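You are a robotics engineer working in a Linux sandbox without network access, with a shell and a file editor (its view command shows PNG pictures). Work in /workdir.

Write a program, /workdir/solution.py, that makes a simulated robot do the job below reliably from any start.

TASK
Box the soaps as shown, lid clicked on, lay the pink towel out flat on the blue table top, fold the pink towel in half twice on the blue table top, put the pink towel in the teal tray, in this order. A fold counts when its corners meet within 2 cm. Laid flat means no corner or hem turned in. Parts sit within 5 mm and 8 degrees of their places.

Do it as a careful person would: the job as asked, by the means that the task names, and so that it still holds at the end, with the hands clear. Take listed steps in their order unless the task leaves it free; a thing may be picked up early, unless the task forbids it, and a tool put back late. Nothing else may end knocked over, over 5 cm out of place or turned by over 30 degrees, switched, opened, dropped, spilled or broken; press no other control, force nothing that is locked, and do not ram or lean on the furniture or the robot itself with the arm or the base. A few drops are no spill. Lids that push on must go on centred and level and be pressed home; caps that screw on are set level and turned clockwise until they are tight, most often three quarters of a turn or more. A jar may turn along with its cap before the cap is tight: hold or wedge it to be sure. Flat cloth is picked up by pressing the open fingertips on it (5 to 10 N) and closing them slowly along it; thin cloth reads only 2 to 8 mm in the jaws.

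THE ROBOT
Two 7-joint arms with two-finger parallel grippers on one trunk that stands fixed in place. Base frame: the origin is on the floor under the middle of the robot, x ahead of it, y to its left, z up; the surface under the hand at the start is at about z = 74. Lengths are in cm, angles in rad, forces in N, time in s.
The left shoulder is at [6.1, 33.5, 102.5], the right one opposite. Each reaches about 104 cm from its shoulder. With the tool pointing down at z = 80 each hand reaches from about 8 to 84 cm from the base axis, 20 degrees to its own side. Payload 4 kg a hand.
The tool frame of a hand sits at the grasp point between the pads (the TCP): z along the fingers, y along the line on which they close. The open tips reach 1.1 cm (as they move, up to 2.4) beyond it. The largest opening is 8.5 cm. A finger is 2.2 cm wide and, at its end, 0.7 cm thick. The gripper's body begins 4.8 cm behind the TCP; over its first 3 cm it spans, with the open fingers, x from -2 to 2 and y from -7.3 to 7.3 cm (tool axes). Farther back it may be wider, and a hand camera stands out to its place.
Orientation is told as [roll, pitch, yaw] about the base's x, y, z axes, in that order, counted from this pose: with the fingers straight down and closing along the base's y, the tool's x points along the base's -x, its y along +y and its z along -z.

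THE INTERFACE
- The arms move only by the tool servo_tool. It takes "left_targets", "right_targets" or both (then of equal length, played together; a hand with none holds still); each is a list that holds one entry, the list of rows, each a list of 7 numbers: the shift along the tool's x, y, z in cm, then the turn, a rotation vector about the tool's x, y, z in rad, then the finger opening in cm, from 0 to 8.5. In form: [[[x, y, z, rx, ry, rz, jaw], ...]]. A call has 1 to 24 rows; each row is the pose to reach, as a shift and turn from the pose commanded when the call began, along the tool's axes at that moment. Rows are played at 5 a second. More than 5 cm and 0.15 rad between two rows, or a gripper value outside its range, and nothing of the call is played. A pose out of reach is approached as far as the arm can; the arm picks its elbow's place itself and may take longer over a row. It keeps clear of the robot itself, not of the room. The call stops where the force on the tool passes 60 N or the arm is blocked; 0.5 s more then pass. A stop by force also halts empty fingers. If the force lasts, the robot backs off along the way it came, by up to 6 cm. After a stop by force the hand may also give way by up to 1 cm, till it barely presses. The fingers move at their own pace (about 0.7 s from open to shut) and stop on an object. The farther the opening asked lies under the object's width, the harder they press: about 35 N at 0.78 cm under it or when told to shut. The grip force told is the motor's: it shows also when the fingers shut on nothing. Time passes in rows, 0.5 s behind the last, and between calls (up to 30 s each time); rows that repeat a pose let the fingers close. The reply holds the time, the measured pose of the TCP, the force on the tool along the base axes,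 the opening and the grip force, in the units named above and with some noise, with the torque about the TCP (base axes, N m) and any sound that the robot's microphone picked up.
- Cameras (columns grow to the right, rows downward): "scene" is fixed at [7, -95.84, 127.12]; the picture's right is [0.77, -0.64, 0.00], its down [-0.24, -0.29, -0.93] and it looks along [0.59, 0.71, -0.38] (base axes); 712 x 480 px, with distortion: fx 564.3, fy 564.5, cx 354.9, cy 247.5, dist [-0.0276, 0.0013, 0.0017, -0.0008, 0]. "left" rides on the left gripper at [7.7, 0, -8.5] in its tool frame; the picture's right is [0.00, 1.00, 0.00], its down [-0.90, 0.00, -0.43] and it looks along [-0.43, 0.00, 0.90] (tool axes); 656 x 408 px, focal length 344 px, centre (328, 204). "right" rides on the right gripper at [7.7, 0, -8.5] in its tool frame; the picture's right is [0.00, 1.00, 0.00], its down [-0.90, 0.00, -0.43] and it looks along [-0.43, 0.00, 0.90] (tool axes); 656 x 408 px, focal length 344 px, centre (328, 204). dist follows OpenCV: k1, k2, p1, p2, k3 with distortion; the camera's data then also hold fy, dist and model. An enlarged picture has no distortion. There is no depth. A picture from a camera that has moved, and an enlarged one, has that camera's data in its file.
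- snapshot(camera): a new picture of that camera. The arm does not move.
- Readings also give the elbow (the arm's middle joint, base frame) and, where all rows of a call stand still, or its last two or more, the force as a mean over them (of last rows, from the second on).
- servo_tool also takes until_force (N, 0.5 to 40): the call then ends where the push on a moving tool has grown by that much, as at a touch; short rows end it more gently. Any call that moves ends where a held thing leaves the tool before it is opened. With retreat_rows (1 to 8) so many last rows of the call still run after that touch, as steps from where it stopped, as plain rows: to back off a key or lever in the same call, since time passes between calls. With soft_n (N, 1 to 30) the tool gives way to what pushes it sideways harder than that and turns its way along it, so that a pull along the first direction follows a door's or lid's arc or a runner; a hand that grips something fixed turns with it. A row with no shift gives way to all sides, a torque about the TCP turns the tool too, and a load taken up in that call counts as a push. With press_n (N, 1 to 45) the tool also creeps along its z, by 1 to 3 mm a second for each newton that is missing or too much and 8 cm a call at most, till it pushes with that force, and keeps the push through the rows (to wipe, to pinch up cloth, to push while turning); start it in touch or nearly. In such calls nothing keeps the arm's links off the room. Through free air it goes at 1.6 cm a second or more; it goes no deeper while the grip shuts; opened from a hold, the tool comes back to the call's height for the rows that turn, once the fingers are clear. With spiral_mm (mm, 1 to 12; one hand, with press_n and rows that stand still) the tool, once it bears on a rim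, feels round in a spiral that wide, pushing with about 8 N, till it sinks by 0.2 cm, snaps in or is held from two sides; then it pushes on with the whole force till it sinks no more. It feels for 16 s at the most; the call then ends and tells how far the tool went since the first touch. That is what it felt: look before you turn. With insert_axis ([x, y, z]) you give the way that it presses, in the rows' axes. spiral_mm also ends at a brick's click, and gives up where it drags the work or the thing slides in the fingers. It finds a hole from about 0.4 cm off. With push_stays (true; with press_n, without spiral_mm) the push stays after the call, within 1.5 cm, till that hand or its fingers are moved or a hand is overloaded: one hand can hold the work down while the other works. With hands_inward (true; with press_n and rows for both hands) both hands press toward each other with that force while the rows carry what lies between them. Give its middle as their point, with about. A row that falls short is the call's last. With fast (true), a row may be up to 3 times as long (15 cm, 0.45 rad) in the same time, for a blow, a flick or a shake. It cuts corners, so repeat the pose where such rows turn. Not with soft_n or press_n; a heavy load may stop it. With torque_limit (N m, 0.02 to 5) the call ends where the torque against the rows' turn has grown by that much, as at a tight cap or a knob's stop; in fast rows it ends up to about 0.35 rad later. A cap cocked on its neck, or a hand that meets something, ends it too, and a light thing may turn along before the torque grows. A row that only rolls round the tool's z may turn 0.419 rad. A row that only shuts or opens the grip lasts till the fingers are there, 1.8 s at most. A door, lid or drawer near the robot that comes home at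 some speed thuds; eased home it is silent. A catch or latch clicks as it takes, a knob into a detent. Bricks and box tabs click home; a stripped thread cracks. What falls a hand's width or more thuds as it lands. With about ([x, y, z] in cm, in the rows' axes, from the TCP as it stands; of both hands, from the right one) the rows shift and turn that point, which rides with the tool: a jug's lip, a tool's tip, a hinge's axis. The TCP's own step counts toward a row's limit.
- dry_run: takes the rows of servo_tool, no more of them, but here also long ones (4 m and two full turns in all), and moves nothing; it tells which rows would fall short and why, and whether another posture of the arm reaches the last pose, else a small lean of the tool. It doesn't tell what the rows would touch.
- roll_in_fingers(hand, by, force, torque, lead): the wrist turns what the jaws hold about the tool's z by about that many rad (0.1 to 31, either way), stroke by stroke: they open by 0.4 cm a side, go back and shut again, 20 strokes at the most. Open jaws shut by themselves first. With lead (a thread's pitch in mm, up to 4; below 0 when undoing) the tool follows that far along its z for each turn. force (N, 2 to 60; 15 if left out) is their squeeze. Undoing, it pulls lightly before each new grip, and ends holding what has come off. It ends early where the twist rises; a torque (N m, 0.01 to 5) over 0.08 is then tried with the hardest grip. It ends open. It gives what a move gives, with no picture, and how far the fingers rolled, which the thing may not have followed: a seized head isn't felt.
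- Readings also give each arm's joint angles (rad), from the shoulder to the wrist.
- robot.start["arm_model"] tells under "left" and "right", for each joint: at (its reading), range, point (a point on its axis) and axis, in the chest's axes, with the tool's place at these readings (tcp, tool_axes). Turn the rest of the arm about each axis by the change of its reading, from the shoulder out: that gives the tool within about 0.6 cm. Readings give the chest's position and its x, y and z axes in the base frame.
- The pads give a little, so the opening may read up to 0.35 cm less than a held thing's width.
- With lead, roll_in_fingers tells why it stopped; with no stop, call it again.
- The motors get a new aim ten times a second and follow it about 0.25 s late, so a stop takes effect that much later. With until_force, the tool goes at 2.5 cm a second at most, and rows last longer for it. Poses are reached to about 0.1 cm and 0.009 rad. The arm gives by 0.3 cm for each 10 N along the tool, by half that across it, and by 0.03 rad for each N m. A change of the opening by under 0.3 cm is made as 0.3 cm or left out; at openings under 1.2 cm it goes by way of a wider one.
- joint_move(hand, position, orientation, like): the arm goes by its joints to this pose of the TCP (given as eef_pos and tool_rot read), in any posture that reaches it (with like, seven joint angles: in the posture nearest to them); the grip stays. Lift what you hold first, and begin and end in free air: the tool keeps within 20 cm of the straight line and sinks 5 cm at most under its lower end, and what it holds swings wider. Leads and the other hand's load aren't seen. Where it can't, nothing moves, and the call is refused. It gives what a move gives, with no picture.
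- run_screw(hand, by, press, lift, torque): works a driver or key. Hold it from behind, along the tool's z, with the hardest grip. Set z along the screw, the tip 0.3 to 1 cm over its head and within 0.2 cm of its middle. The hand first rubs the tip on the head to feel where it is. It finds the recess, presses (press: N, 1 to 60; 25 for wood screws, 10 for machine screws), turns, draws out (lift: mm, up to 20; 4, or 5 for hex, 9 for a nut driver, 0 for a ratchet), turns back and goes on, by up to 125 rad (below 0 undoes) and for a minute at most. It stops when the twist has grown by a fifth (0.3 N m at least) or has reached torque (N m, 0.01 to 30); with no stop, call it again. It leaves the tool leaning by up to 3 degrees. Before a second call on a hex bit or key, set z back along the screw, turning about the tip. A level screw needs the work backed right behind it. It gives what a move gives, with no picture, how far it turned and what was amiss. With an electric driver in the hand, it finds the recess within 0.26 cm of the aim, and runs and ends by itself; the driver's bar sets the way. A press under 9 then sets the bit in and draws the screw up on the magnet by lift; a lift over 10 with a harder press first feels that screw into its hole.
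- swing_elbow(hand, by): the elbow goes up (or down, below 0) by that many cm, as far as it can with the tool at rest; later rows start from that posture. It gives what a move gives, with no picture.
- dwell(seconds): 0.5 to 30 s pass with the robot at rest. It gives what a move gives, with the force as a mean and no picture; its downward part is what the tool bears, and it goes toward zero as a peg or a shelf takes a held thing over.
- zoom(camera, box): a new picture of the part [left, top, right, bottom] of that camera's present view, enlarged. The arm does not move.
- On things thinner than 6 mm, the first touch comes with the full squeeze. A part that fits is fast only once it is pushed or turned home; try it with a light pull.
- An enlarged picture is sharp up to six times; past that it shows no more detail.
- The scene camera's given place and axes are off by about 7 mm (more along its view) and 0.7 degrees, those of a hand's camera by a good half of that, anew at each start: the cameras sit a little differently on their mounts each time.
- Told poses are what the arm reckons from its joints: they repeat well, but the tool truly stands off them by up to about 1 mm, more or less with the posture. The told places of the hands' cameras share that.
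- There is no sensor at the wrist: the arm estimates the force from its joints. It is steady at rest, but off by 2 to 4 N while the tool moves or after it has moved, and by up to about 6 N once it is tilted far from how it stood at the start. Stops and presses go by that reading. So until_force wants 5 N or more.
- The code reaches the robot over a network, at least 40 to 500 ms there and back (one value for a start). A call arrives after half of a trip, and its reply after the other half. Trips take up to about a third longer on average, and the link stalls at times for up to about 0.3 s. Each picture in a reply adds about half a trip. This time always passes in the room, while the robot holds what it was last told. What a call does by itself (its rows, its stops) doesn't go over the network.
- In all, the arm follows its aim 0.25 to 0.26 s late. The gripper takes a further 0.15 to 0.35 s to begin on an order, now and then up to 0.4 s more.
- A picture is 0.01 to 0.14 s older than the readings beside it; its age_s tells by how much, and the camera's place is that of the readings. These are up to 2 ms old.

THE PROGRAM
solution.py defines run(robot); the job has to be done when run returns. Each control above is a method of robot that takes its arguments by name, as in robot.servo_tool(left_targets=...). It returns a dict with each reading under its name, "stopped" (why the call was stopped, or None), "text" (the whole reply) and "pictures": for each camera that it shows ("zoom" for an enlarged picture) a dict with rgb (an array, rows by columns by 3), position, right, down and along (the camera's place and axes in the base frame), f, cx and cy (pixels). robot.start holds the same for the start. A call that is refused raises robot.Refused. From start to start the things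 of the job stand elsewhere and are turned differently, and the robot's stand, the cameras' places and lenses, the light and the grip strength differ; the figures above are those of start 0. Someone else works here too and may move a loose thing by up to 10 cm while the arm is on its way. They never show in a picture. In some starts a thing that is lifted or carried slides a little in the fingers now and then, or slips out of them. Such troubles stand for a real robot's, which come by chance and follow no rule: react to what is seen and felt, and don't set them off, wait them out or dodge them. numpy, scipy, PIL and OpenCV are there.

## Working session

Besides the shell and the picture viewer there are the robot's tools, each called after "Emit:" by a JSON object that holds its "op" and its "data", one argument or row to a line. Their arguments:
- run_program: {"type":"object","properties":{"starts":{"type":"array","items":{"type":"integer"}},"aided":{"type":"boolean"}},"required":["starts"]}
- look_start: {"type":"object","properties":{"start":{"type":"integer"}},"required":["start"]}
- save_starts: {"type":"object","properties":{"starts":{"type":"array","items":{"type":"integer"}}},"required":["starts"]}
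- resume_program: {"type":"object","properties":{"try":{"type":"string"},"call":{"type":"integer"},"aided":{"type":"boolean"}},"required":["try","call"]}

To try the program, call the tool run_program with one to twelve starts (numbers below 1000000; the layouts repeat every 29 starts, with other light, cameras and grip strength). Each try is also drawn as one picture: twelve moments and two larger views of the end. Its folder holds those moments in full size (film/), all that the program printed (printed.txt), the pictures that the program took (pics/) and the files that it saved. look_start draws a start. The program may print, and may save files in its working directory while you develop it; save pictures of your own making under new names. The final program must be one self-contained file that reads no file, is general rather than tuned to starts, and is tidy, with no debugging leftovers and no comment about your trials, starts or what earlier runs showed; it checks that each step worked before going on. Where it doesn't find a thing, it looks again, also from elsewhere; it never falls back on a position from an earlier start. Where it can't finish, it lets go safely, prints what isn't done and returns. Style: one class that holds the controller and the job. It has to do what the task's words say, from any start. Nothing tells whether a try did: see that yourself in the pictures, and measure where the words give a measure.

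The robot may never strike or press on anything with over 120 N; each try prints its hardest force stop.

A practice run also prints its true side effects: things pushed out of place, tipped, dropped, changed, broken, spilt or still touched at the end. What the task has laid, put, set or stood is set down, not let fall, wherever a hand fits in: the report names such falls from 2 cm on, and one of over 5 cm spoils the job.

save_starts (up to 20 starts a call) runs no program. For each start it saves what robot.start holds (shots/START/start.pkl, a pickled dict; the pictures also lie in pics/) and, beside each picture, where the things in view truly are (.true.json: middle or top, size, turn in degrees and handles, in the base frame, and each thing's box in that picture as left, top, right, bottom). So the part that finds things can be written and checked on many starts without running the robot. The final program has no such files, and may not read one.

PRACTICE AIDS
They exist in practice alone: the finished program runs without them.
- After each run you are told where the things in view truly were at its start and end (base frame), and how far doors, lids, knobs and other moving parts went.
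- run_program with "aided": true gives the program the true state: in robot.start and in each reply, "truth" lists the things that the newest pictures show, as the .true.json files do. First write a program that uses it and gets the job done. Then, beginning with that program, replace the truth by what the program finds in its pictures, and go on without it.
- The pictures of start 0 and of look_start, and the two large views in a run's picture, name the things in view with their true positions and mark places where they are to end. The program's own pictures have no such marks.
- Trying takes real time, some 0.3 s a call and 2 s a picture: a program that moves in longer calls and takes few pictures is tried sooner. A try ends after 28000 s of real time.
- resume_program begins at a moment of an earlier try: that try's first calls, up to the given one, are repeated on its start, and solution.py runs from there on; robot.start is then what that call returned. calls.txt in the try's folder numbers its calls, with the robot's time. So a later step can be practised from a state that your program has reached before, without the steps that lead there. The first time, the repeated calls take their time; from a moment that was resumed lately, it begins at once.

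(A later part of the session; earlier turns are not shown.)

```bash
cd /workdir; cat src/f_soap.py
```

```text
    # ------------------------------------------------------------------ handling parts

    def grasp_yaw(self, part, point, jaw):
        """Of the two ways round to hold a part there, the one that is clear and easy for the wrist."""
        easy = self.easy_yaw("left", point)
        first = nearest(yaw_of(part.frame) + GRIPS.get(part.kind, GRIPS["lid"]).yaw, easy, PI)
        yaws = [yaw for yaw in (first, first - PI, first + PI) if abs(yaw - easy) < 2.5]
        return max(yaws, key=lambda yaw: min(1.0, self.hand_room(point, yaw, UPRIGHT, jaw, besides=[part], cloth=False)))

    def grasp(self, part):
        """The pose in which to take the part, and how much room the hand has there."""
        grip = GRIPS.get(part.kind, GRIPS["lid"])
        middle = carry(part.frame, [0, 0, grip.tips])
        point = middle + [0, 0, tip_length(grip.tight + 0.8)]
        yaw = self.grasp_yaw(part, point, grip.wide)
        for jaw in (grip.wide, grip.wide - 0.6, grip.wide - 1.2):
            room = self.hand_room(point, yaw, UPRIGHT, jaw, besides=[part, self.dish if self.is_in_dish(part) else None])
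            if room > 0.5:
                break
        return Record(point=point, yaw=yaw, jaw=jaw,
                      possible=room > 0.1 and self.reaches("left", [*point[:2], HOVER]))

    def is_in_dish(self, part):
        return (abs(carry(np.linalg.inv(self.dish.frame), part.frame[:3, 3])[:2]) < (8, 4)).all()

    def refit(self, view, thing):
        """Puts the thing where this view shows it, at or near its last place; tells whether it is there."""
        before = thing.frame
        slacks = [ON_TABLE] if thing.kind in ("dish", "tray", "box") else [ON_TABLE, ASKEW]
        for searching in (False, True):
            others = [other for other in self.loose if other is not thing and other.kind == thing.kind]
            starts = [found.frame for found in self.spot([view], thing.kind, 2, before[:3, 3])] if searching else [before]
            for start in sorted(starts, key=lambda start: np.linalg.norm((start - before)[:2, 3])):
                if searching and any(np.linalg.norm((start - other.frame)[:2, 3]) < 2 for other in others):
                    continue
                thing.frame = start
                for slack in slacks:
                    self.fit([view], [thing], slack, (16, 8, 4, 2))
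                    if thing.match > 0.62 and thing.visible > 0.35:
                        return True
        thing.frame = before
        return False

    def hover(self, part):
        """Looks at the part from close above till it is where the hand is; tells whether it was found."""
        if carry(np.linalg.inv(self.leaflet), part.frame[:3, 3])[0] > -14:
            self.check_leaflet()
        for _ in range(4):
            grasp = self.grasp(part)
            point = [*grasp.point[:2], HOVER]
            self.rise("left", HOVER)
            if self.reaches("left", point) and self.hand_room(point, grasp.yaw, UPRIGHT, OPEN, cloth=False) > 0.3:
                self.travel("left", point, grasp.yaw, jaw=OPEN)
                self.view = self.look("left")
            else:
                self.view = self.overlook("left", point, 107, 0.55)
            if not self.refit(self.view, part):
                self.view = self.overlook("left", point)
                if not self.refit(self.view, part):
                    return False
            elif np.linalg.norm(part.frame[:2, 3] - point[:2]) < 1.5:
                return True
        return False

    def fetch_near(self, part):
        """Finds the part and, where the hand cannot get round it, first slides it to where it can."""
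        for _ in range(3):
            if not self.hover(part):
                return False
            if self.grasp(part).possible:
                return True
            self.slide(part)
        return False

    def footprint(self, part, place):
        size = KINDS[part.kind].size
        x, y = np.meshgrid(np.linspace(-0.5, 0.5, 9) * size[0], np.linspace(-0.5, 0.5, 3) * size[1])
        return carry(place, np.stack([x.ravel(), y.ravel(), np.full(x.size, 0.5)], axis=1))

    def free_at(self, part, place):
        """The room round a part that lay there, the table's edges counted."""
        points = self.footprint(part, place)
        return min(self.room(points, [part]).min(), points[:, 0].min() - self.table.near,
                   self.table.left - points[:, 1].max())

    def slide(self, part):
        """Draws a part to the nearest free place within reach, with the shut fingertips on its top."""
        start, goals = part.frame, []
        cramped = min(self.free_at(part, start), 1.0) - 0.3
        for angle in np.arange(0, 2 * PI, PI / 12):
            for distance in np.arange(1.5, 30, 1.5):
                place = shifted(start, heading(angle) * distance)
                free, part.frame = self.free_at(part, place), place
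                if free < cramped:
                    break
                if free > 1.0 and self.reaches("left", place[:3, 3] + [1.2, 0, 10]) and self.grasp(part).possible:
                    goals.append((distance + 12 * max(0, 2.5 - free), *heading(angle) * distance, 0))
                    if free > 2.5:
                        break
        part.frame = start
        if not goals:
            raise RuntimeError(f"the {part.kind} cannot be got at")
        shift = np.array(min(goals)[1:])
        top = carry(start, [2.0, 0, 0.5] if part.kind == "grid" else [0, 0, KINDS[part.kind].size[2]])
        lean = self.lean_to_reach("left", top + [0, 0, 7])
        # Leaning fingers touch with their near edge, and a part that is drawn by its front half tips over.
        top += [*0.9 * unit(lean), 0] - 0.5 * unit(shift)
        point = top - tip_length(0) * tool_axes(0, lean)[:, 2]
        easy = self.easy_yaw("left", point)
        yaw = max(easy + np.array([0, 0.5, -0.5, 1, -1, 1.57, -1.57, 2.1, -2.1]), key=lambda yaw: min(
            [2.0] + [self.hand_room(point + share * shift, yaw, lean, 0, besides=[part], cloth=False)
                     for share in (0, 0.5, 1)]))
        above = point + [0, 0, 4]
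        self.travel("left", above + [0, 0, 3], yaw, self.lean_to_reach("left", above + [0, 0, 3]), 0)
        self.go("left", dict(at=point + [0, 0, 1.5], lean=lean))
        self.go("left", dict(at=point - [0, 0, 2.2 if part.kind == "dish" else 0.8]), pace=0.4, until_force=5)
        self.go("left", dict(by=shift), pace=0.8, press_n=self.bear_down(["left"], 6))
        self.go("left", dict(by=[0, 0, 5]))
        part.frame = shifted(start, shift)

    def pick(self, part):
        """Takes the part up and tells whether it is held."""
        if not self.fetch_near(part):
            return False
        grasp = self.grasp(part)
        self.go("left", dict(at=[*grasp.point[:2], max(grasp.point[2] + 3.5, TABLE + 7)], yaw=grasp.yaw, lean=UPRIGHT,
                             jaw=grasp.jaw), rows=3, rest=2)
        self.go("left", dict(at=grasp.point), pace=0.5, until_force=9)
        if self.position("left")[2] > grasp.point[2] + 0.5:
            self.rise("left", HOVER)
            return False
        self.go("left", dict(jaw=GRIPS[part.kind].tight), rows=4, rest=3)
        self.grip = np.linalg.inv(self.tool("left")) @ part.frame
        self.grip[1, 3] = 0
        self.grip[:3, :3] = Rotation.align_vectors(
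            [[0, 1, 0], [0, 0, 1]], [np.round(self.grip[1, :3]), self.grip[2, :3]], [np.inf, 1])[0].as_matrix()
        self.held = part
        self.grip_seen = self.see_held(self.grip)[0]
        if not self.holds_part():
            return False
        if np.linalg.norm((self.grip_seen - self.grip)[:3, 3]) > 0.45:
            self.grip = self.grip_seen
        part.frame = self.tool("left") @ self.grip
        return self.lift_held()

    def carry_height(self, part):
        return TABLE + (1.2 if part.kind == "box" else CARRY + 0.4 * (part.kind == "lid"))

    def shift_held(self, place, yaw=None, **options):
        """Moves the held part to this frame, or that frame turned half round; tells whether it got there.

        With a yaw for the hand it is a long way, which leads round what stands there.
        """
        wanted = self.pose("left")[3] if yaw is None else yaw
        tools = [place @ nudge([0, 0, 0, 0, 0, half]) @ np.linalg.inv(self.grip) for half in (0, PI)]
        tool = min(tools, key=lambda tool: abs(nearest(yaw_and_lean(tool[:3, :3])[0] - wanted, 0)))
        turned, lean = yaw_and_lean(tool[:3, :3])
        if yaw is None:
            arrived = self.go("left", dict(at=tool[:3, 3], yaw=turned, lean=lean), **options)
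        else:
            arrived = self.travel("left", tool[:3, 3], turned, lean, besides=[self.dish], pace=2.5)
        self.held.frame = self.tool("left") @ self.grip
        return arrived

    def lift_held(self, height=None):
        """Holds the part level where it is, at this height or the one for carrying."""
        part = self.held
        level = lying(part.frame[:2, 3], yaw_of(part.frame), height or self.carry_height(part))
        return abs(level - part.frame).max() < 0.15 or self.shift_held(level, pace=1.5)

    def placing_yaw(self, place):
        return self.grasp_yaw(Record(kind=self.held.kind, frame=place), place[:3, 3] + [0, 0, 3], self.jaw["left"])

    def bring_over(self, place, yaw):
        """Carries the held part to this frame, low, but over the towel if that lies on the way."""
        passed = np.linspace(self.held.frame[:3, 3], place[:3, 3], 12)[2:-2, None, :2]
        reach = np.hypot(*KINDS[self.held.kind].size[:2]) / 2
        if len(self.cloth) and np.linalg.norm(passed - self.cloth, axis=2).min() < reach - 3.5:
            return self.lift_held(TABLE + 7) and self.shift_held(raised(place, TABLE + 7), yaw) and self.shift_held(place)
        return self.shift_held(place, yaw)

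    def see_held(self, grip):
        """The held part's frame in the tool's, as a new view has it, and that view."""
        part, view = self.held, self.look("left")
        part.frame = self.tool("left") @ grip
        slack = [0.1, 0.7, 0.7, 0.15, 0.01, 0.01] if part.kind == "grid" else [0.7, 0.05, 0.7, 0.01, 0.15, 0.01]
        self.fit([view], [part], np.array(slack), (30, 15, 7, 3, 2))
        return np.linalg.inv(self.tool("left")) @ part.frame, view

    def holds_part(self):
        return self.held.match > 0.5 and abs(self.width("left") - GRIPS[self.held.kind].width) < 0.25

    def inspect_held(self):
        """Follows how the part has slid in the fingers. Gives a view without it, or None where it is gone."""
        part, (seen, view) = self.held, self.see_held(self.grip_seen)
        slip = np.linalg.inv(self.grip_seen) @ seen
        if not self.holds_part() or np.linalg.norm(slip[:3, 3]) > 2.5:
            return None
        if Rotation.from_matrix(slip[:3, :3]).magnitude() < 0.07:
            slip[:3, :3] = np.eye(3)
        if np.linalg.norm(slip[:3, 3]) < 0.17:
            slip[:3, 3] = 0
        self.grip, self.grip_seen = self.grip @ slip, self.grip_seen @ slip
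        for piece in KINDS[part.kind].pieces:
            self.hide(view, carry(part.frame, piece), 0.15)
        part.frame = self.tool("left") @ self.grip
        return view

    def let_go(self):
        """Opens the fingers where they are and draws them up."""
        part, self.held = self.held, None
        part.frame = self.tool("left") @ self.grip
        self.go("left", dict(jaw=GRIPS[part.kind].loose), rows=3, rest=2)
        self.go("left", dict(by=[0, 0, 2.5]), dict(at=[*self.position("left")[:2], max(HOVER, self.position("left")[2] + 3)]), pace=1.5)

    def lower_held(self, place):
        """Lowers the held part to this frame till it touches; gives how far above it that was."""
        self.lift_held()
        self.shift_held(raised(place, self.held.frame[2, 3]), pace=2, rows=2, rest=1)
        self.shift_held(place, pace=0.4, until_force=7)
        return self.held.frame[2, 3] - place[2, 3]

    def put_aside(self):
        """Sets the held part down on the nearest free spot."""
        part = self.held
        places = [lying(part.frame[:2, 3] + heading(angle) * distance, yaw_of(part.frame))
                  for distance in range(0, 30, 3) for angle in np.arange(0, 2 * PI, PI / 6)]
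        free = (place for place in places if self.free_at(part, place) > 3 and self.reaches("left", place[:3, 3] + [0, 0, 10]))
        place = next(free, places[0])
        self.lower_held(raised(place, TABLE - 0.3))
        self.let_go()

    # ------------------------------------------------------------------ the soap box

    def box_soaps(self):
        for name, seat in [("grid", GRID_SEAT)] + [("soap", seat) for seat in SOAP_SEATS] + [("lid", LID_SEAT)]:
            self.install(name, seat)
            self.seated.append((name, seat))

    def install(self, name, seat):
        for attempt in range(6):
            parts = [part for part in self.loose if part.kind == name]
            if not parts or not self.fetch_dish(first=not self.seated or attempt > 0):
                self.look_round()
                continue
            part = min(parts, key=lambda part: np.linalg.norm((part.frame - self.dish.frame)[:2, 3]))
            if self.pick(part) and self.insert(seat):
                self.let_go()
                if self.close_lid(part) if name == "lid" else self.sits(part, seat):
                    self.loose = [other for other in self.loose if other is not part]
                    return
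            else:
                if self.held is not None:
                    self.put_aside() if self.inspect_held() else self.let_go()
                self.look_round()
        raise RuntimeError(f"the {name} does not sit in its place")

    def fetch_dish(self, first):
        """Sees to it that the dish is known closely and stands where the hand can work over it."""
        return not first and self.grasp(self.dish).possible or self.keeping_ends(self.fetch_near, self.dish)

    def keeping_ends(self, find, *arguments):
        """Runs a search for the dish so that its ends keep their names."""
        before = yaw_of(self.dish.frame)
        found = find(*arguments)
        self.dish.frame = lying(self.dish.frame[:2, 3], nearest(yaw_of(self.dish.frame), before, PI))
        return found

    def insert(self, seat):
        """Carries the held part to the dish and lowers it into its seat; tells whether it went in."""
        for _ in range(4):
            before = self.dish.frame
            self.bring_over(*self.lookout(before @ nudge([*seat, 0, 0, 0])))
            view = self.inspect_held()
            if view is None or not self.keeping_ends(self.follow_dish, view) or not self.grasp(self.dish).possible:
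                return False
            change = np.linalg.inv(before) @ self.dish.frame
            if np.linalg.norm(change[:2, 3]) > 1 or abs(yaw_of(change)) > 0.12:
                continue
            if np.linalg.norm(change[:2, 3]) < 0.3 and abs(yaw_of(change)) < 0.025:
                self.dish.frame = before @ lying(change[:2, 3] / 2, yaw_of(change) / 2, 0)
            if self.seat_held(self.dish.frame @ nudge([*seat, 0, 0, 0])):
                return True
            self.lift_held()
        return False

    def lookout(self, seat):
        """Where to hold the part near this seat so that it does not hide the dish, and the hand's yaw."""
        part, place = self.held, raised(seat, self.carry_height(self.held))
        yaw = self.placing_yaw(place)
        if part.kind == "grid":
            return shifted(place, 6 * heading(yaw)), yaw
        sides = [place @ nudge([0, side, 0, 0, 0, 0]) for side in (9.5, -9.5)]
        return max(sides, key=lambda side: (self.reaches("left", side[:3, 3] + [0, 0, 4]), min(self.free_at(part, side), 3),
                                            -np.linalg.norm((side - part.frame)[:2, 3]))), yaw

    def seat_held(self, place):
        """Lowers the held part into this seat, feeling round where it meets the rim; tells whether it is in."""
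        if self.held.kind == "soap":
            # The fingertips stay over the rim, which is narrower than they stand.
            tips = carry(np.linalg.inv(self.grip), [0, 0, tip_length(self.width("left"))])[2]
            return self.lower_held(raised(place, max(place[2, 3] + 0.1, TABLE + 2.35 - tips))) < 0.45
        gap = self.lower_held(raised(place, place[2, 3] - 0.1))
        self.sounds = ""
        for feeling in ({}, dict(spiral_mm=5)):
            if 0.7 < gap < 2.5:
                self.go("left", {}, rows=5, press_n=8, **feeling)
                self.held.frame = self.tool("left") @ self.grip
                gap = (self.held.frame - place)[2, 3]
        if gap < 0.7 and self.held.kind == "lid":
            self.go("left", {}, rows=8, press_n=20)
        return gap < 0.7

    def follow_dish(self, view):
        """Finds the dish from the loaded hand, if need be by looking round low over the table."""
        if self.refit(view, self.dish):
            return True
        start, views = self.held.frame, [view]
        for step in ([7, 7], [7, -7], [-7, -7], [-7, 7]):
            place = shifted(start, step)
            if self.reaches("left", place[:3, 3] + [0, 0, 4]) and self.free_at(self.held, place) > 0:
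                self.shift_held(place, pace=2.5)
                views.append(self.inspect_held())
                if views[-1] is None:
                    return False
                for found in self.spot(views, "dish", 1, self.dish.frame[:3, 3]):
                    self.dish.frame = found.frame
                    return True
        return False

    def sits(self, part, seat):
        """Looks whether the part lies level in its seat."""
        self.go("left", dict(at=[*self.dish.frame[:2, 3], HOVER], jaw=OPEN, lean=UPRIGHT), rest=1)
        self.view = self.look("left")
        if not self.keeping_ends(self.refit, self.view, self.dish) and not self.keeping_ends(self.hover, self.dish):
            return False
        place = part.frame = self.dish.frame @ nudge([*seat, 0, 0, 0])
        if part.kind == "grid":
            ridge = np.array([[[0, y, 2.75] for y in np.linspace(-1.8, 1.8, 12)]])
            return max(self.vote([self.view], ["white"], carry(place, ridge + [x, 0, 0])).mean() for x in (-0.2, 0, 0.2)) > 0.4
        self.fit([self.view], [part], ON_TABLE / 10, (8, 4, 2))
        off = np.linalg.inv(place) @ part.frame
        return part.match > 0.6 and (abs(off[:2, 3]) < 0.5).all() and abs(yaw_of(off)) < 0.12

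    def close_lid(self, lid):
        """Presses the lid home with the fingertips till it has clicked."""
        for along, force in ((0, 28), (4.5, 28), (-4.5, 28), (0, 40)):
            if "snap" in self.sounds or "click" in self.sounds:
                self.dish = Record(kind="box", frame=self.dish.frame)
                return True
            top = carry(self.dish.frame, [along, 0, 4.0 + tip_length(0)])
            self.go("left", dict(at=top + [0, 0, 3], jaw=0), rows=4, rest=2)
            self.go("left", dict(at=top), pace=0.4, until_force=6)
            self.go("left", {}, rows=8, press_n=force)
            self.go("left", dict(by=[0, 0, 3]))
        return False

    def park_box(self):
        """Takes the shut box by its lid to the side of the towel's place; the dish must come along."""
        box, edge = self.dish, self.lane + TOWEL[0] / 2
        place = lying((self.table.near + 17, min(self.table.left - 6, edge + 13)), 0)
        for _ in range(4):
            if not self.hover(box):
                self.dish = box = next(iter(self.spot(self.views_round(), "box", 1)), box)
            elif self.footprint(box, box.frame)[:, 1].min() > min(edge + 8, place[1, 3] - 4.5):
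                return
            elif self.pick(box):
                self.bring_over(raised(place, self.carry_height(box)), self.placing_yaw(place))
                if self.inspect_held():
                    self.lower_held(raised(place, TABLE - 0.3))
            if self.held is not None:
                self.let_go()
        raise RuntimeError("the box is in the towel's way")
```

```bash
cd /workdir; cat src/g_towel_eye.py src/h_towel.py
```

```text
    # ------------------------------------------------------------------ seeing the towel

    def see_towel(self, height=TABLE + 0.5, overhang=0.0):
        """The towel's outline at this height, from as many views as it takes to see all of it."""
        cells = self.cells((self.table.near - overhang, -60), (self.table.near + 52, self.table.left), height)
        search = [(self.table.near + 18, y) for y in (0, 25, -18)]
        views, target = [], self.cloth.mean(axis=0) if len(self.cloth) else search[0]
        for _ in range(5):
            views.append(self.overlook("left", (target[0] + 1, max(target[1], -15)), 115))
            towel = self.trace_towel(views, cells)
            if towel is not None and towel.unseen is None:
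                break
            target = search[len(views) % 3] if towel is None else towel.unseen
        if towel is None:
            raise RuntimeError("the towel is not to be seen")
        self.cloth = towel.area
        cells[..., 2] = TABLE + 3.5
        towel.tray, towel.box = (
            cells[::2, ::2][ndimage.binary_opening(self.vote(views, [colour], cells) > 0.5, iterations=4)[::2, ::2], :2]
            for colour in ("teal", "yellow"))
        self.clutter = np.concatenate([towel.tray, towel.box])
        return towel

    def trace_towel(self, views, cells):
        """The outline (anticlockwise, CELL apart), how sharply it turns, and where stripes end on it."""
        pink = ndimage.binary_opening(self.vote(views, ["pink"], cells) > 0)
        mask = cv2.morphologyEx(pink.astype(np.uint8), cv2.MORPH_CLOSE, np.ones((9, 9))) > 0
        mask = ndimage.binary_fill_holes(largest(mask & (self.vote(views, ["blue", "teal"], cells) <= 0)))
        if mask.sum() * CELL ** 2 < 60:
            return None
        cut = ndimage.binary_dilation(mask, iterations=2) & (self.vote(views, [], cells) == 0)
        border = max(cv2.findContours(mask.astype(np.uint8), cv2.RETR_EXTERNAL, cv2.CHAIN_APPROX_NONE)[0], key=len)
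        border = ndimage.gaussian_filter1d(cells[border[::-1, 0, 1], border[::-1, 0, 0], :2], 1.0, axis=0, mode="wrap")
        border = border if cv2.contourArea(border.astype(np.float32), True) > 0 else border[::-1]
        run = np.r_[0, np.cumsum(np.linalg.norm(np.diff(border, axis=0), axis=1))]
        outline = np.stack([np.interp(np.arange(0, run[-1], CELL), run, part) for part in border.T], axis=1)
        before, after = outline - np.roll(outline, 9, axis=0), np.roll(outline, -9, axis=0) - outline
        bend = nearest(bearing(after.T) - bearing(before.T), 0)
        inward = heading(bearing(before.T) + (bend + PI) / 2).T
        outline -= inward * CELL / 2
        probes = np.pad(outline[:, None] + inward[:, None] * np.array([[0.7], [1.1], [1.5]]), ((0, 0), (0, 0), (0, 1)),
                        constant_values=cells[0, 0, 2])
        redness = np.max([np.where(self.sample(view.hidden, pixels, 1.0) < 0.5,
                                   self.sample(np.log(view.rgb[..., 0] / view.rgb[..., 1]), pixels), -1)
                          for view in views for pixels in [self.project(view, probes)]], axis=0).mean(axis=1)
        pale, count = ndimage.label(ndimage.uniform_filter1d(redness, 3) < 0.6 * np.median(redness))
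        return Record(outline=outline, bend=bend, inward=inward, area=cells[::4, ::4][mask[::4, ::4], :2],
                      stripes=[int(np.flatnonzero(pale == k + 1).mean()) for k in range(count)],
                      unseen=cells[cut, :2].mean(axis=0) if cut.sum() > 4 else None, views=views)

    @staticmethod
    def likeliest_hem(towel, suspects):
        """The two outline points, anticlockwise, that are likeliest the corners of one hem, rather of a long one.

        They are sharp, a hem's length apart with the stripe half way, and not near points that have let down before.
        """
        bend, count = towel.bend, len(towel.outline)
        peaks = np.flatnonzero((bend == ndimage.maximum_filter1d(bend, 21, mode="wrap")) & (bend > 0.3))

        def worth(ends):
            length, *marks = (np.array([ends[1], *towel.stripes]) - ends[0]) % count * CELL
            halves = np.array([99.0] + [part for mark in marks if mark < length for part in (mark, length - mark)])
            size = max(np.exp(-((halves - 0.49 * hem) / 2) ** 2).max() - ((length - 0.96 * hem) / 7) ** 2 - dislike
                       for hem, dislike in zip(TOWEL, (0, 0.9)))
            passed = bend[peaks][((peaks - ends[0]) % count * CELL < length) & (peaks != ends[0])]
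            doubts = sum(np.linalg.norm(towel.outline[end] - point) < 5.5 for end in ends for point in suspects)
            return 1.5 * np.minimum(bend[list(ends)], 1.45).sum() + size - np.maximum(passed - 0.6, 0).sum() - 0.5 * doubts

        return max(itertools.permutations(peaks, 2), key=worth)

    @staticmethod
    def quadrangle(towel):
        """The outline as four sides between its corners: near left, near right, far right, far left.

        Each corner lies where the last stretches of its two hems meet; gaps tell how much cloth is missing there.
        """
        outline, count = towel.outline, len(towel.outline)
        box = cv2.boxPoints(cv2.minAreaRect(outline.astype(np.float32))).astype(float)
        box = box[np.argsort((bearing((box - box.mean(axis=0)).T) - PI / 2) % (2 * PI))]
        tips = [int(np.argmax(outline @ (unit(box[k] - box[k - 1]) + unit(box[k] - box[k - 3])))) for k in range(4)]
        corners, stray = [], 0.0
        for tip, following in zip(tips, tips[1:] + tips[:1]):
            hems = [outline[(tip + way * np.arange(4, 22)) % count] for way in (-1, 1)]
            normals = np.array([np.linalg.svd(hem - hem.mean(axis=0))[2][1] for hem in hems])
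            offsets = [normal @ hem.mean(axis=0) for normal, hem in zip(normals, hems)]
            corner = np.linalg.lstsq(normals, offsets, rcond=None)[0]
            corners.append(corner if np.linalg.norm(corner - outline[tip]) < 1.5 else outline[tip])
            side = np.roll(outline, -tip, axis=0)[:(following - tip) % count + 1] - outline[tip]
            stray = max(stray, abs(side @ leftward(unit(side[-1]))).max())
        corners = np.array(corners)
        return Record(corners=corners, gaps=np.linalg.norm(corners - outline[tips], axis=1), stray=stray,
                      bends=towel.bend[tips], sides=np.linalg.norm(np.roll(corners, -1, axis=0) - corners, axis=1))

    # ------------------------------------------------------------------ handling cloth

    @staticmethod
    def hem_bite(point, inward, yaw, depth=2.3, jaw=4.5, lean=0.1):
        """A bite on a hem: the inner finger stays at this depth while the outer one scoops the hem up against it.

        A bite has the hand's yaw, lean and opening, and where the TCP is with the fingers open and with them shut.
        """
        anchor = point + depth * inward
        open_, shut = (anchor - inward * (tip_length(gap) * math.sin(lean) + gap / 2 * math.cos(lean)) for gap in (jaw, 0.5))
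        return Record(open=open_, shut=shut, jaw=jaw, lean=inward * lean, yaw=nearest(bearing(inward) + PI / 2, yaw, PI))

    def bite_room(self, bite):
        return self.hand_room([*bite.open, TABLE + tip_length(bite.jaw)], bite.yaw, bite.lean, bite.jaw,
                              besides=[self.tray, self.dish], cloth=False)

    def pinch(self, bites, force, height):
        """Presses the open fingertips on the cloth and shuts them; gives the hands that have caught nothing."""
        for hand, bite in bites.items():
            self.rise(hand, 86)
            self.travel(hand, self.drawn_in(hand, [*bite.open, 86], bite.lean), bite.yaw, bite.lean, bite.jaw)
        self.move({hand: [dict(at=[*bite.open, height])] for hand, bite in bites.items()}, pace=1.5, until_force=12)
        force = self.bear_down(bites, force)
        for rows in (int(min(bite.jaw for bite in bites.values()) / 0.37), 5, 5):
            if self.move({hand: [dict(at=[*bite.shut, self.position(hand)[2] + 0.1], jaw=0)] for hand, bite in bites.items()},
                         rows=rows, rest=2, press_n=force):
                break
        self.move({hand: [dict(by=[0, 0, 1.5])] for hand in bites}, rows=2, rest=1)
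        empty = [hand for hand in bites if not self.hold_cloth([hand])]
        if empty:
            self.release(bites)
        return empty

    def hold_cloth(self, hands):
        return all(self.width(hand) > 0.12 for hand in hands)

    def lead(self, ways, **options):
        """Moves hands that hold cloth through their waypoints; tells whether they still hold it."""
        for _ in range(3):
            if self.move(ways, **options) or not self.hold_cloth(ways):
                break
            ways = {hand: way[-1:] for hand, way in ways.items()}
        return self.hold_cloth(ways)

    def release(self, hands, jaw=4.0):
        self.move({hand: [dict(jaw=jaw)] for hand in hands}, rows=4, rest=2)
        self.move({hand: [dict(by=[0, 0, 2]), dict(by=[0, 0, 7])] for hand in hands}, pace=2)

    def stroke(self, strokes, force, top):
        """Slides cloth under the shut fingertips. Each hand is given a point on it and a shift."""
        for hand, (point, _) in strokes.items():
            self.rise(hand, 86)
            self.travel(hand, [*point, 86], -SIDE[hand] * PI / 2, self.lean_to_reach(hand, [*point, 86]), 0)
        self.move({hand: [dict(at=[*point, top + 3])] for hand, (point, _) in strokes.items()}, pace=2)
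        force = self.bear_down(strokes, force)
        self.move({hand: [dict(by=[*shift, 0])] for hand, (_, shift) in strokes.items()}, pace=0.4, rest=1, press_n=force)
        self.move({hand: [dict(by=[0, 0, 1.5]), dict(by=[0, 0, 6])] for hand in strokes}, pace=2)

    # ------------------------------------------------------------------ laying the towel out

    def find_tray(self):
        views = [self.overlook("right", self.tray.frame[:2, 3])]
        for y in (-45, -25):
            if self.refit(views[-1], self.tray):
                return
            views.append(self.overlook("right", (self.table.near + 22, y), 112))
        for tray in self.spot(views, "tray", 1):
            self.tray = tray
            return
        raise RuntimeError("the tray is not to be seen")

    def make_room(self, towel):
        """Keeps the towel's lane clear of the tray, and takes the box out of it; tells whether it was out."""
        tray, box = (spots[spots[:, 0] < self.far_line() + 4, 1] for spots in (towel.tray, towel.box))
        self.lane = max(self.lane, tray.max(initial=-99) + 4 + TOWEL[0] / 2)
        if box.min(initial=99) > self.lane + TOWEL[0] / 2 + 5:
            return True
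        self.clutter = towel.tray
        self.park_box()
        return False

    def far_line(self):
        """Where the far hem is to lie: the near one on the table, the hands clear of the leaflet and within reach."""
        foot = carry(self.leaflet, np.linspace(*LEAFLET_HULL[:2], 15))
        front = foot[abs(foot[:, 1] - self.lane) < TOWEL[0] / 2 + 4, 0].min(initial=200)
        x, y, _ = self.shoulder["right"]
        reach = x + math.sqrt(REACH ** 2 - (self.lane - TOWEL[0] / 2 - y) ** 2) - 4
        return self.table.near + np.clip(min(front - 2.8, reach) - self.table.near, 30.3, 33.5)

    def spread_towel(self):
        """Lays the towel out by two corners and smooths it, over and over till it is flat; gives its corners."""
        tugs, suspects = 0, []
        for _ in range(16):
            self.stand_by("right")
            if not tugs:
                self.check_leaflet()
            towel = self.see_towel()
            shape = self.quadrangle(towel)
            if tugs and self.is_spread(shape, 1.0):
                return shape.corners
            if not self.make_room(towel):
                continue
            if tugs < 2 and self.is_spread(shape, 3.2):
                self.smooth_out(shape.corners)
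                tugs += 1
            else:
                tugs, suspects = 0, self.take_and_lay(towel, suspects)
        raise RuntimeError("the towel does not lie flat")

    @staticmethod
    def is_spread(shape, slack):
        """Whether the outline has the towel's size and four whole corners."""
        return (abs(shape.sides - np.tile(TOWEL, 2) - 0.3).max() < slack and shape.gaps.max() < 0.6 + slack / 5
                and shape.stray < 1 + slack / 2)

    def take_and_lay(self, towel, suspects):
        """One try at laying the towel out; gives the points that are not to be trusted as corners next time."""
        ends = self.likeliest_hem(towel, suspects)
        first, last = towel.outline[list(ends)]
        # With the corners one behind the other, the hand on their side takes the far one.
        hands = HANDS if (first - last) @ [0.3 * np.sign(first[1] + last[1]), 1] > 0 else HANDS[::-1]
        bites = {}
        for hand, end, way in zip(hands, ends, (1, -1)):
            misses = sum(np.linalg.norm(towel.outline[end] - point) < 3 for point in suspects)
            choices = [self.corner_bite(hand, towel, end, way, pointed) for pointed in (True, False)]
            bites[hand] = choices[(misses + (towel.bend[end] < 1.7)) % 2]
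        cramped = [bite for bite in bites.values() if self.bite_room(bite) < 0.7]
        if cramped:
            self.draw_clear(towel, cramped[0].open)
            return []
        empty = self.pinch(bites, 7.5, TABLE + 5.5)
        if empty:
            return suspects + [point for hand, point in zip(hands, (first, last)) if hand in empty]
        self.lay_out(bites)
        left, right = (self.position(hand)[:2] for hand in HANDS)
        return [] if np.linalg.norm(left - right) < TOWEL[1] else 2 * [left, right]

    def corner_bite(self, hand, towel, end, way, pointed):
        """A bite across a pointed corner, or on the hem that runs this way round from a square one.

        Its heading is the hand's yaw once the hem is stretched from left to right, and its ease the turn
        with which the corner lies down square.
        """
        point, facing = towel.outline[end], -SIDE[hand] * PI / 2
        if pointed:
            line = towel.inward[end]
            bite = Record(open=point + 1.6 * line, shut=point + 1.6 * line, jaw=5.5, lean=UPRIGHT, ease=PI / 4)
        else:
            line = unit(towel.outline[(end + 16 * way) % len(towel.outline)] - towel.outline[(end + 4 * way) % len(towel.outline)])
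            bite = self.hem_bite(point + 1.8 * line, way * leftward(line), 0)
            bite.ease = 0.0
        swing, easy = nearest(bearing(line) - facing, 0), self.easy_yaw(hand, point)
        bite.heading = min((facing, facing + PI), key=lambda yaw: max(abs(nearest(yaw, easy) + swing - easy), 2.2))
        bite.yaw = bite.heading + swing
        if not self.reaches(hand, [*point, 86], bite.lean):
            bite.lean = self.lean_to_reach(hand, [*point, 86])
            bite.open, bite.shut = bite.open - 2.2 * bite.lean, bite.shut - 2.2 * bite.lean
        return bite

    def draw_clear(self, towel, corner):
        """Slides the heap toward the middle of its lane, away from what this corner lies against."""
        middle = towel.area.mean(axis=0)
        way = unit(np.array([self.table.near + 17, self.lane]) - corner)
        self.stroke({"left": ((2 * middle + corner) / 3, 7 * way)}, 6, TABLE + 4)

    def lay_out(self, bites):
        """Hangs the stretched towel over the table's edge and draws it up onto the top."""
        def both(*stations):
            return {hand: [dict(at=[self.table.near + x, self.lane + SIDE[hand] * half, z], lean=(lean, 0),
                                yaw=bite.heading - SIDE[hand] * bite.ease * eased) for x, z, lean, eased in stations]
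                    for hand, bite in bites.items()}

        half = np.clip(np.linalg.norm(self.position("left") - self.position("right")), 26, 30) / 2
        self.lead({hand: [dict(by=[0, 0, 12], lean=self.lean_to_reach(hand, self.position(hand) + [0, 0, 12]))] for hand in HANDS})
        self.lead(both((16, 111, 0.2, 0)))
        slack = None
        while half < 23.5 and self.hold_cloth(HANDS):
            half += 0.7
            self.lead(both((16, 111, 0.2, 0)), rest=2)
            pull = (self.reading["right_force"][1] - self.reading["left_force"][1]) / 2
            slack = pull if slack is None else min(slack, pull)
            if pull > min(slack + 2.5, 5):
                break
        half -= 0.3
        reach = self.far_line() - self.table.near - 3.5
        self.lead(both((-2, 110, 0, 0)), pace=2.5)
        self.lead(both((-2, 92, 0, 0), (5, 86, 0, 0), (15, 80, 0, 0), (24, 78, 0, 0.4), (reach, 77.2, 0, 1)), pace=2.5)
        self.move({hand: [dict(jaw=6)] for hand in HANDS}, rows=12, press_n=self.bear_down(HANDS, 5))
        self.release(HANDS, 6)
        self.cloth = np.array([[self.far_line() - TOWEL[1] / 2, self.lane]])

    def smooth_out(self, corners):
        """Draws the far corners outward under the shut fingertips, which pulls ridges flat."""
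        strokes = {}
        for hand, k in zip(HANDS, (3, 2)):
            outward = unit(unit(corners[k] - corners[k - 1]) + unit(corners[k] - corners[k - 3]))
            strokes[hand] = corners[k] - 1.8 * outward, [np.clip(self.far_line() - corners[k, 0], 0.8, 6), 1.8 * SIDE[hand]]
        self.stroke(strokes, 4, TABLE + 0.6)
```

```bash
cd /workdir; cat src/i_fold.py src/j_tray.py; cat dev/run_towel.py dev/s_c.py dev/s_d.py; cat mk.sh res.sh lg.sh; ls dev
```

```text
    # ------------------------------------------------------------------ folding

    def carry_over(self, bites, goals, rise, landing, power=1.0):
        """Carries the pinched hem over in an arc."""
        shares = (1 - np.cos(np.linspace(0, PI, 9)[1:])) / 2
        self.lead({hand: [dict(at=[*bite.shut + (goals[hand] - bite.shut) * share, landing + rise * abs(math.sin(PI * share)) ** power],
                               lean=bite.lean * (1 - share)) for share in shares]
                   for hand, bite in bites.items()}, pace=2)
        V['peek']('over')

    def lean_along_hem(self, hand, bite, along):
        """Leans the hand out along the hem, which leaves the bite as it is, till it reaches there."""
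        step = 0.04 * along * np.sign(along @ (bite.open - self.shoulder[hand][:2]))
        for _ in range(7):
            if not self.reaches(hand, [*bite.open, TABLE + 3], bite.lean):
                bite.lean, bite.open, bite.shut = bite.lean + step, bite.open - 2.2 * step, bite.shut - 2.2 * step

    def fold_forward(self, corners):
        """Lays the far hem on the near one."""
        along, v = unit(corners[1] - corners[0]), V['f1']
        bites, goals = {}, {}
        for hand, far, near in zip(HANDS, corners[[3, 2]], corners[:2]):
            inward = unit(near - far)
            bites[hand] = self.hem_bite(far + 1.6 * SIDE[hand] * unit(corners[2] - corners[3]), inward, -SIDE[hand] * PI / 2)
            self.lean_along_hem(hand, bites[hand], along)
            goals[hand] = near + (1.6 - v['taut']) * SIDE[hand] * along - v['short'] * inward + v['shear'] * along
        held = not self.pinch(bites, 8, TABLE + 4.5)
        if held:
            self.carry_over(bites, goals, 9, TABLE + 3.7)
            self.release(bites, 5)
        self.stand_by("right")
        return held

    def fold_sideways(self, corners):
        """Lays the left end on the right one, and brushes out the hem that the fingers have turned up."""
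        v = V['f2']
        start, end = np.array([1 - v['at'], v['at']]) @ corners[[[0, 3], [1, 2]]]
        inward = unit(end - start)
        bites = {"left": self.hem_bite(start, inward, PI, 4.5, 6.0, v['lean'])}
        if self.pinch(bites, 8, TABLE + 4.6):
            return False
        self.carry_over(bites, {"left": end - v['short'] * inward}, 12, TABLE + 4.6, v['power'])
        self.go("left", dict(jaw=3.5), rows=4)
        self.go("left", dict(by=[0, 0, 0.8]), dict(by=[*7 * inward, 0]), pace=1.5)
        self.release(bites)
        return True

    def top_bite(self, hand, point, line):
        """A bite along this line with both fingers on the cloth, which catches the top layer alone."""
        return Record(open=point, shut=point, jaw=4.0, lean=np.zeros(2),
                      yaw=nearest(bearing(line) + PI / 2, self.easy_yaw(hand, point), PI))

    def shift_top(self, hand, point, line, shift, top):
        """Picks the top layer up at this point and sets it down that much further on."""
        if not self.pinch({hand: self.top_bite(hand, point, line)}, 6, top + 3.2):
            self.lead({hand: [dict(by=[*shift, 0]), dict(by=[0, 0, -1.0])]}, pace=0.5, rest=1)
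            self.go(hand, dict(jaw=4.0), rows=8)
            self.release([hand])

    def unfold(self):
        """Turns the top layers back, so that the towel can be laid out anew."""
        shape = self.quadrangle(self.see_towel(TABLE + 1.2))
        if shape.sides.max() < 0.8 * TOWEL[0]:
            start, end = np.array([0.3, 0.7]) @ shape.corners[[[1, 2], [0, 3]]]
            self.turn_back({"left": (start, unit(end - start))}, TOWEL[0], TABLE + 2.4)
            shape = self.quadrangle(self.see_towel(TABLE + 1.2))
        if shape.sides.min() < 0.8 * TOWEL[1]:
            along = unit(shape.corners[1] - shape.corners[0])
            self.turn_back({hand: (corner + 3 * SIDE[hand] * along, leftward(along))
                            for hand, corner in zip(HANDS, shape.corners)}, TOWEL[1], TABLE + 1.2)

    def turn_back(self, hems, span, top):
        """Each hand takes the top layer behind a point of its hem and lays it open, this far across."""
        for depth in (3.5, 5.0):
            bites = {hand: self.top_bite(hand, point + depth * inward, inward) for hand, (point, inward) in hems.items()}
            if not self.pinch(bites, 6, top + 3.2):
                goals = {hand: point + (span - depth) * inward for hand, (point, inward) in hems.items()}
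                self.carry_over(bites, goals, 0.32 * span, top + 2.5)
                self.move({hand: [dict(jaw=3.5), dict(by=[0, 0, 0.5]), dict(by=[*4 * inward, 0])] for hand, (_, inward) in hems.items()}, rows=3)
                self.release(bites)
                break
        self.stand_by("right")

    # ------------------------------------------------------------------ into the tray

    def swivel(self, middle, facing, goal):
        """Under the open fingertips, turns the end that faces this way toward the robot and slides the towel to the goal."""
        yaw = nearest(facing + PI / 2, self.easy_yaw("left", middle) + nearest(facing - PI, 0) / 2, PI)
        twist = nearest(PI - facing, 0)
        self.rise("left", 86)
        self.travel("left", [*middle, 86], yaw, jaw=OPEN)
        self.go("left", dict(at=[*middle, TABLE + 4.4]), pace=2)
        force = self.bear_down(["left"], 5)
        height = self.position("left")[2]
        spot = [max(middle[0], self.table.near + 13) if abs(twist) > 0.5 else middle[0], goal[1], height]
        self.go("left", dict(at=spot), dict(yaw=yaw + twist / 2), dict(yaw=yaw + twist), dict(at=[*goal, height]),
                pace=0.6, rows=2 + int(6 * abs(twist)), rest=1, press_n=force)
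        self.go("left", dict(by=[0, 0, 1.5]), dict(by=[0, 0, 7]), pace=2)

    def bring_to_edge(self, corners):
        """Brings the folded towel's open end over the table's edge; gives its corners there."""
        length = np.linalg.norm((corners[1] + corners[2] - corners[0] - corners[3]) / 2)
        goal = np.array([self.table.near - OVERHANG + length / 2, -3.0])
        middle, facing = corners.mean(axis=0), bearing(corners[1] + corners[2] - corners[0] - corners[3])
        for _ in range(4):
            self.swivel(middle, facing, goal)
            corners = self.quadrangle(self.see_towel(TABLE + 1.6, 9)).corners
            facing = bearing(corners[0] + corners[1] - corners[2] - corners[3])
            middle = corners[2:].mean(axis=0) + heading(facing) * length / 2
            if abs(middle[0] - goal[0]) < 0.7 and abs(middle[1] - goal[1]) < 3 and abs(nearest(facing - PI, 0)) < 0.12:
                return corners, length
        raise RuntimeError("the folded towel does not slide to the table's edge")

    @staticmethod
    def scoop_pose(finger, yaw, jaw, lean):
        """The waypoint at which a hand that leans this way has its upper fingertip at this point."""
        axis = tool_axes(0, heading(yaw) * lean)[:, 2]
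        across = np.array([*heading(yaw) * math.cos(lean), math.sin(lean)])
        return dict(at=np.asarray(finger) - across * max(jaw, 2.0) / 2 - axis * tip_length(jaw), yaw=yaw - PI / 2,
                    lean=heading(yaw) * lean, jaw=jaw)

    def take_folded(self, corners):
        """Takes all layers of the overhanging end between the fingers and lifts them; tells whether they hang."""
        lean = V['lean']
        finger = np.array([self.table.near + 1.5, corners[0, 1] - V['inset'], TABLE + 1.8])
        self.stand_by("left")
        self.go("right", self.scoop_pose(finger + [4, -12, 18], 0, 8.0, 0.3), self.scoop_pose(finger + [-3, 0, 9], 0, 8.0, lean))
        self.go("right", self.scoop_pose(finger + [-2, 0, 3], 0, 8.0, lean), pace=2, until_force=15)
        self.go("right", self.scoop_pose(finger, 0, 8.0, lean), pace=0.6, until_force=10)
        V['peek']('at')
        for _ in range(3):
            if self.go("right", *[self.scoop_pose(finger, 0, jaw, lean) for jaw in np.linspace(self.jaw["right"], 0, 9)[1:]], rows=2, rest=2):
                break
        V['peek']('shut')
        return self.lead({"right": [self.scoop_pose(finger + step, 0, 0, lean) for step in ([1, 0, 4], [5, 0, 10], [11, 0, 15])]}, pace=1.5)

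    def lay_in_tray(self, corners, length):
        """Lowers the hanging towel into the tray, far end first, and draws the fingers out from it."""
        def pose(x, z, jaw=0.0, lean=None):
            yaw = nearest(yaw_of(self.tray.frame) + PI / 2, 0, PI)
            finger = carry(lying(self.tray.frame[:2, 3], yaw, 0), [x, aside, z])
            most = np.clip((finger[0] - 33) / WRIST, 0.2, 0.6)
            return self.scoop_pose(finger, yaw, jaw, most if lean is None else lean)

        aside = np.linalg.norm(corners[3] - corners[2]) / 2 - V['inset'] - 0.8
        end = OVERHANG + 2.3 - length / 2
        V['peek']('hang')
        for _ in range(3):
            before = self.tray.frame
            self.lead({"right": [pose(4, TABLE + 19, lean=0.25)]}, pace=2)
            view = self.look("right")
            view.hidden |= ndimage.binary_dilation(ndimage.binary_opening(view.masks["pink"]), iterations=6)
            if self.refit(view, self.tray) and np.linalg.norm((self.tray.frame - before)[:2, 3]) < 2:
                break
        self.lead({"right": [pose(7, TABLE + 17), pose(7, TRAY_FLOOR + 13)]}, pace=1.5)
        V['peek']('touch')
        self.lead({"right": [pose(4, TRAY_FLOOR + 10), pose(end + 2, TRAY_FLOOR + 5), pose(end, TRAY_FLOOR + 2.4)]}, pace=1.0)
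        V['peek']('laid')
        self.go("right", pose(end + 1.5, TRAY_FLOOR + 3.4, 3.8), rows=4, rest=3)
        V['peek']('open')
        self.go("right", pose(end - 1.2, TRAY_FLOOR + 4.8, 3.8), pose(end - 3.5, TRAY_FLOOR + 8, 3.8), pace=0.8)
        self.rise("right", 90)
def dump(j,P,name):
    _pk.dump({k:v for k,v in vars(j).items() if k not in('robot','view') and not callable(v)},open(name+'.pkl','wb')); log('DUMP',name,'call',P.n)
START=int(_os.getcwd().split('start')[-1].split('/')[0]) if 'start' in _os.getcwd() else -1
RUN=int(_os.path.basename(_os.getcwd())[:3]) if _os.path.basename(_os.getcwd())[:3].isdigit() else -1
def rel(P):
    C=np.array(P.T['pink towel'][0]['own_corners']); d=np.linalg.norm(C[:,None,:2]-C[:,:2],axis=2); return 'maxgap %.2f rel %s'%(d.max(),str(np.round(C[:,:2]-C[C[:,2].argmin(),:2],1).tolist()).replace(' ',''))
def resume(j,P):
    import glob
    runs,name=open('/workdir/tmp/resume.txt').read().split()
    f=[g for r in runs.split(',') for g in glob.glob('/workdir/runs/%s_start%d/%s.pkl'%(r,START,name))][0]
    vars(j).update(_pk.load(open(f,'rb'))); P.R.update({k:v for k,v in j.reading.items() if k not in('pictures','truth','text','arm_model')}); log('resumed',f,_os.getcwd(),_time.strftime('%T')); return name
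def peek(j,P,tag):
    P.snapshot(camera='scene'); log('   peek',tag,true_towel(P))
def run(robot):
    import traceback
    t0=_time.time(); P=Proxy(robot)
    robot.start.setdefault('chest position',[0,0,102.48]); j=SoapAndTowelJob(P)
    def hands(): return ' '.join('%s %s w%.2f F%s'%(h[0],np.round(j.pose(h)[:4],1).tolist(),j.width(h),j.reading[h+'_force']) for h in HANDS).replace(', ',',')
    def after(n):
        if n=='make_room': return 'lane %.1f near %.1f far %.1f '%(j.lane,j.table.near,j.far_line())
        if n=='see_towel': return '\n      '+true_towel(P)
        if n in('pinch','lay_out','take_folded'): return hands()
    trace(j,P,'settle_posture install slide look_round park_box make_room draw_clear take_folded lay_in_tray fold_forward fold_sideways put_in_tray see_towel quadrangle pinch smooth_out lay_out spread_towel'.split(),after)
    try:
        stage=resume(j,P) if robot.start.get('t',1)>0 else None
        STAGES(j,P,stage)
    except Exception: log(traceback.format_exc()); print(traceback.format_exc()[-200:])
    log('END',_time.strftime('%T'),P.t,_time.time()-t0)
V=dict(f1=dict(taut=0.6,short=1.3,shear=1.0),f2=dict(at=0.42,short=5.1,lean=0.05,power=0.5),press=5,lean=0.6,inset=5.5)
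exec(open('/workdir/tmp/variant.py').read())
def C(P): return np.array(P.T['pink towel'][0]['own_corners'])
def order(P,c): return np.linalg.norm(c[:,None]-C(P)[:,:2],axis=2).argmin(1)
def tray(P): t=P.T['teal tray'][0]; return 'tray %s %s'%(t['centre'][:2],t['yaw'])
def STAGES(j,P,stage):
    V['peek']=lambda tag: peek(j,P,tag)
    f=j.see_towel; n=[0]
    def g(*a):
        n[0]+=1
        if n[0]>16: raise RuntimeError('enough')
        r=f(*a); log('     ',tray(P)); return r
    j.see_towel=g
    def four(tag,k):
        T=C(P)[k,:2]; d=np.linalg.norm(T[:,None]-T,axis=2).max(); log(tag,'gap %.2f'%d,'outer',T[0]-T[1],'low-in',T[2]-T[1],'up-in',T[3]-T[1],'at',T[1]); return d
    j.survey(); j.stand_by('right'); j.box_soaps(); dump(j,P,'boxed')
    c=j.spread_towel(); dump(j,P,'flat'); k=order(P,c)
    j.fold_forward(c)
    s=j.quadrangle(j.see_towel(75.1)); c=s.corners; dump(j,P,'half'); T=C(P)[k,:2]; log('HALF left',T[3]-T[0],'right',T[2]-T[1],'sides',s.sides)
    j.fold_sideways(c)
    s=j.quadrangle(j.see_towel(75.6)); c=s.corners; dump(j,P,'quarter'); four('QUARTER',k); log('QSIDES',s.sides,s.stray)
    if abs(s.sides-[20,15,20,15]).max()>3: return
    j.find_tray(); j.stand_by('right')
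    c,l=j.bring_to_edge(c); dump(j,P,'edge'); four('EDGE near %.1f'%j.table.near,k)
    if j.take_folded(c):
        log('WIDTH',j.width('right')); j.lay_in_tray(c,l)
    j.overlook('right',j.tray.frame[:2,3],104); log(true_towel(P),tray(P)); print(four('FINAL',k))
def STAGES(j,P,stage):
    V['peek']=lambda tag: None
    f=j.see_towel; n=[0]
    def g(*a):
        n[0]+=1
        if n[0]>30: raise RuntimeError('enough')
        return f(*a)
    j.see_towel=g
    def four(tag):
        T=C(P)[k,:2]; d=np.linalg.norm(T[:,None]-T,axis=2).max(); log(tag,'gap %.2f'%d,'outer',T[0]-T[1],'low-in',T[2]-T[1],'up-in',T[3]-T[1],'at',T[1]); return T
    def close(p): j.overlook('left',p+[0,-3],92)
    j.survey(); j.stand_by('right'); j.box_soaps(); dump(j,P,'boxed')
    for cycle in range(2):
        V['f1']=dict(taut=0.6,short=1.6,shear=(0,0.5)[(START+cycle)%2]); V['f2']['short']=5.6
        c=j.spread_towel(); dump(j,P,'flat%d'%cycle); k=order(P,c); F=C(P)[k,:2]
        if not j.fold_forward(c): continue
        s=j.quadrangle(j.see_towel(75.1)); c=s.corners; T=C(P)[k,:2]; log('HALF',V['f1']['shear'],'left',T[3]-T[0],'right',T[2]-T[1],'crept',(T-F)[:2],'sides',s.sides)
        j.overlook('left',c[0]+[0,3],92); close(c[1])
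        j.fold_sideways(c); log('WIDTH',j.width('left'))
        s=j.quadrangle(j.see_towel(75.6)); c=s.corners; dump(j,P,'quarter%d'%cycle); close(c[1]); T=four('QUARTER')
        for i in range(2):
            d=T[1:].mean(0)-T[0]
            if np.linalg.norm(d)<0.6 or np.linalg.norm(d)>6: break
            j.shift_top('left',T[0]+[3.2,2.2],[1,0],d,76.4); close(c[1]); T=four('QNUDGED %s'%np.round(d,1).tolist())
        if cycle==0: j.unfold(); log('UNFOLDED')
    c=j.quadrangle(j.see_towel(75.6)).corners
    j.find_tray(); j.stand_by('right')
    c,l=j.bring_to_edge(c); dump(j,P,'edge'); four('EDGE near %.1f'%j.table.near)
    V['peek']=lambda tag: peek(j,P,tag)
    if j.take_folded(c):
        log('WIDTH',j.width('right')); j.lay_in_tray(c,l)
    j.overlook('right',j.tray.frame[:2,3],104); log(true_towel(P),tray(P)); T=four('FINAL'); j.overlook('right',T[0]+[0,3],92)
#!/bin/bash
# mk.sh [dev files...]   (no args: final plain build)
cd /workdir
if [ -z "$1" ]; then cat src/*.py > solution.py; else cat src/*.py dev/proxy.py "$@" > solution.py; fi
python3 dev/lint.py && wc -l solution.py
#!/bin/bash
for d in /workdir/runs/$1*; do echo "== ${d##*/} $(grep -c lay_out $d/log.txt) lays, $(grep -c 'slide ' $d/log.txt) slides, $(grep -c look_round $d/log.txt) looks"; grep -h "^HALF\|^QUARTER\|^QSIDES\|^QNUD\|^UNF\|^EDGE\|^WIDTH\|^FINAL\|Error\|^END\|${2:-zzzz}" $d/log.txt | sed 's/, /,/g' | cut -c1-${W:-160}; done
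#!/bin/bash
# lg.sh run [grep -v pattern]
for d in /workdir/runs/$1*; do echo "== $d"; grep -v "see_towel\|fold_\|smooth_\|DUMP\|settle_post\|put_in_tray\|lay_out\|spread_towel\|${2:-zzzz}" $d/log.txt | sed 's/, /,/g; s/quadrangle towel -> //; s/corners=//; s/ F\[[^]]*\]//g' | cut -c1-${W:-200}; done
base0.py
cal.py
colstat.py
ed.py
fin.py
fn0.py
ik.py
lint.py
off.py
pk.py
proxy.py
qc.py
run_mount.py
run_soap.py
run_towel.py
s_a.py
s_b.py
s_c.py
s_d.py
s_fold.py
s_p.py
s_slide.py
s_spread.py
tv.py
util.py
```

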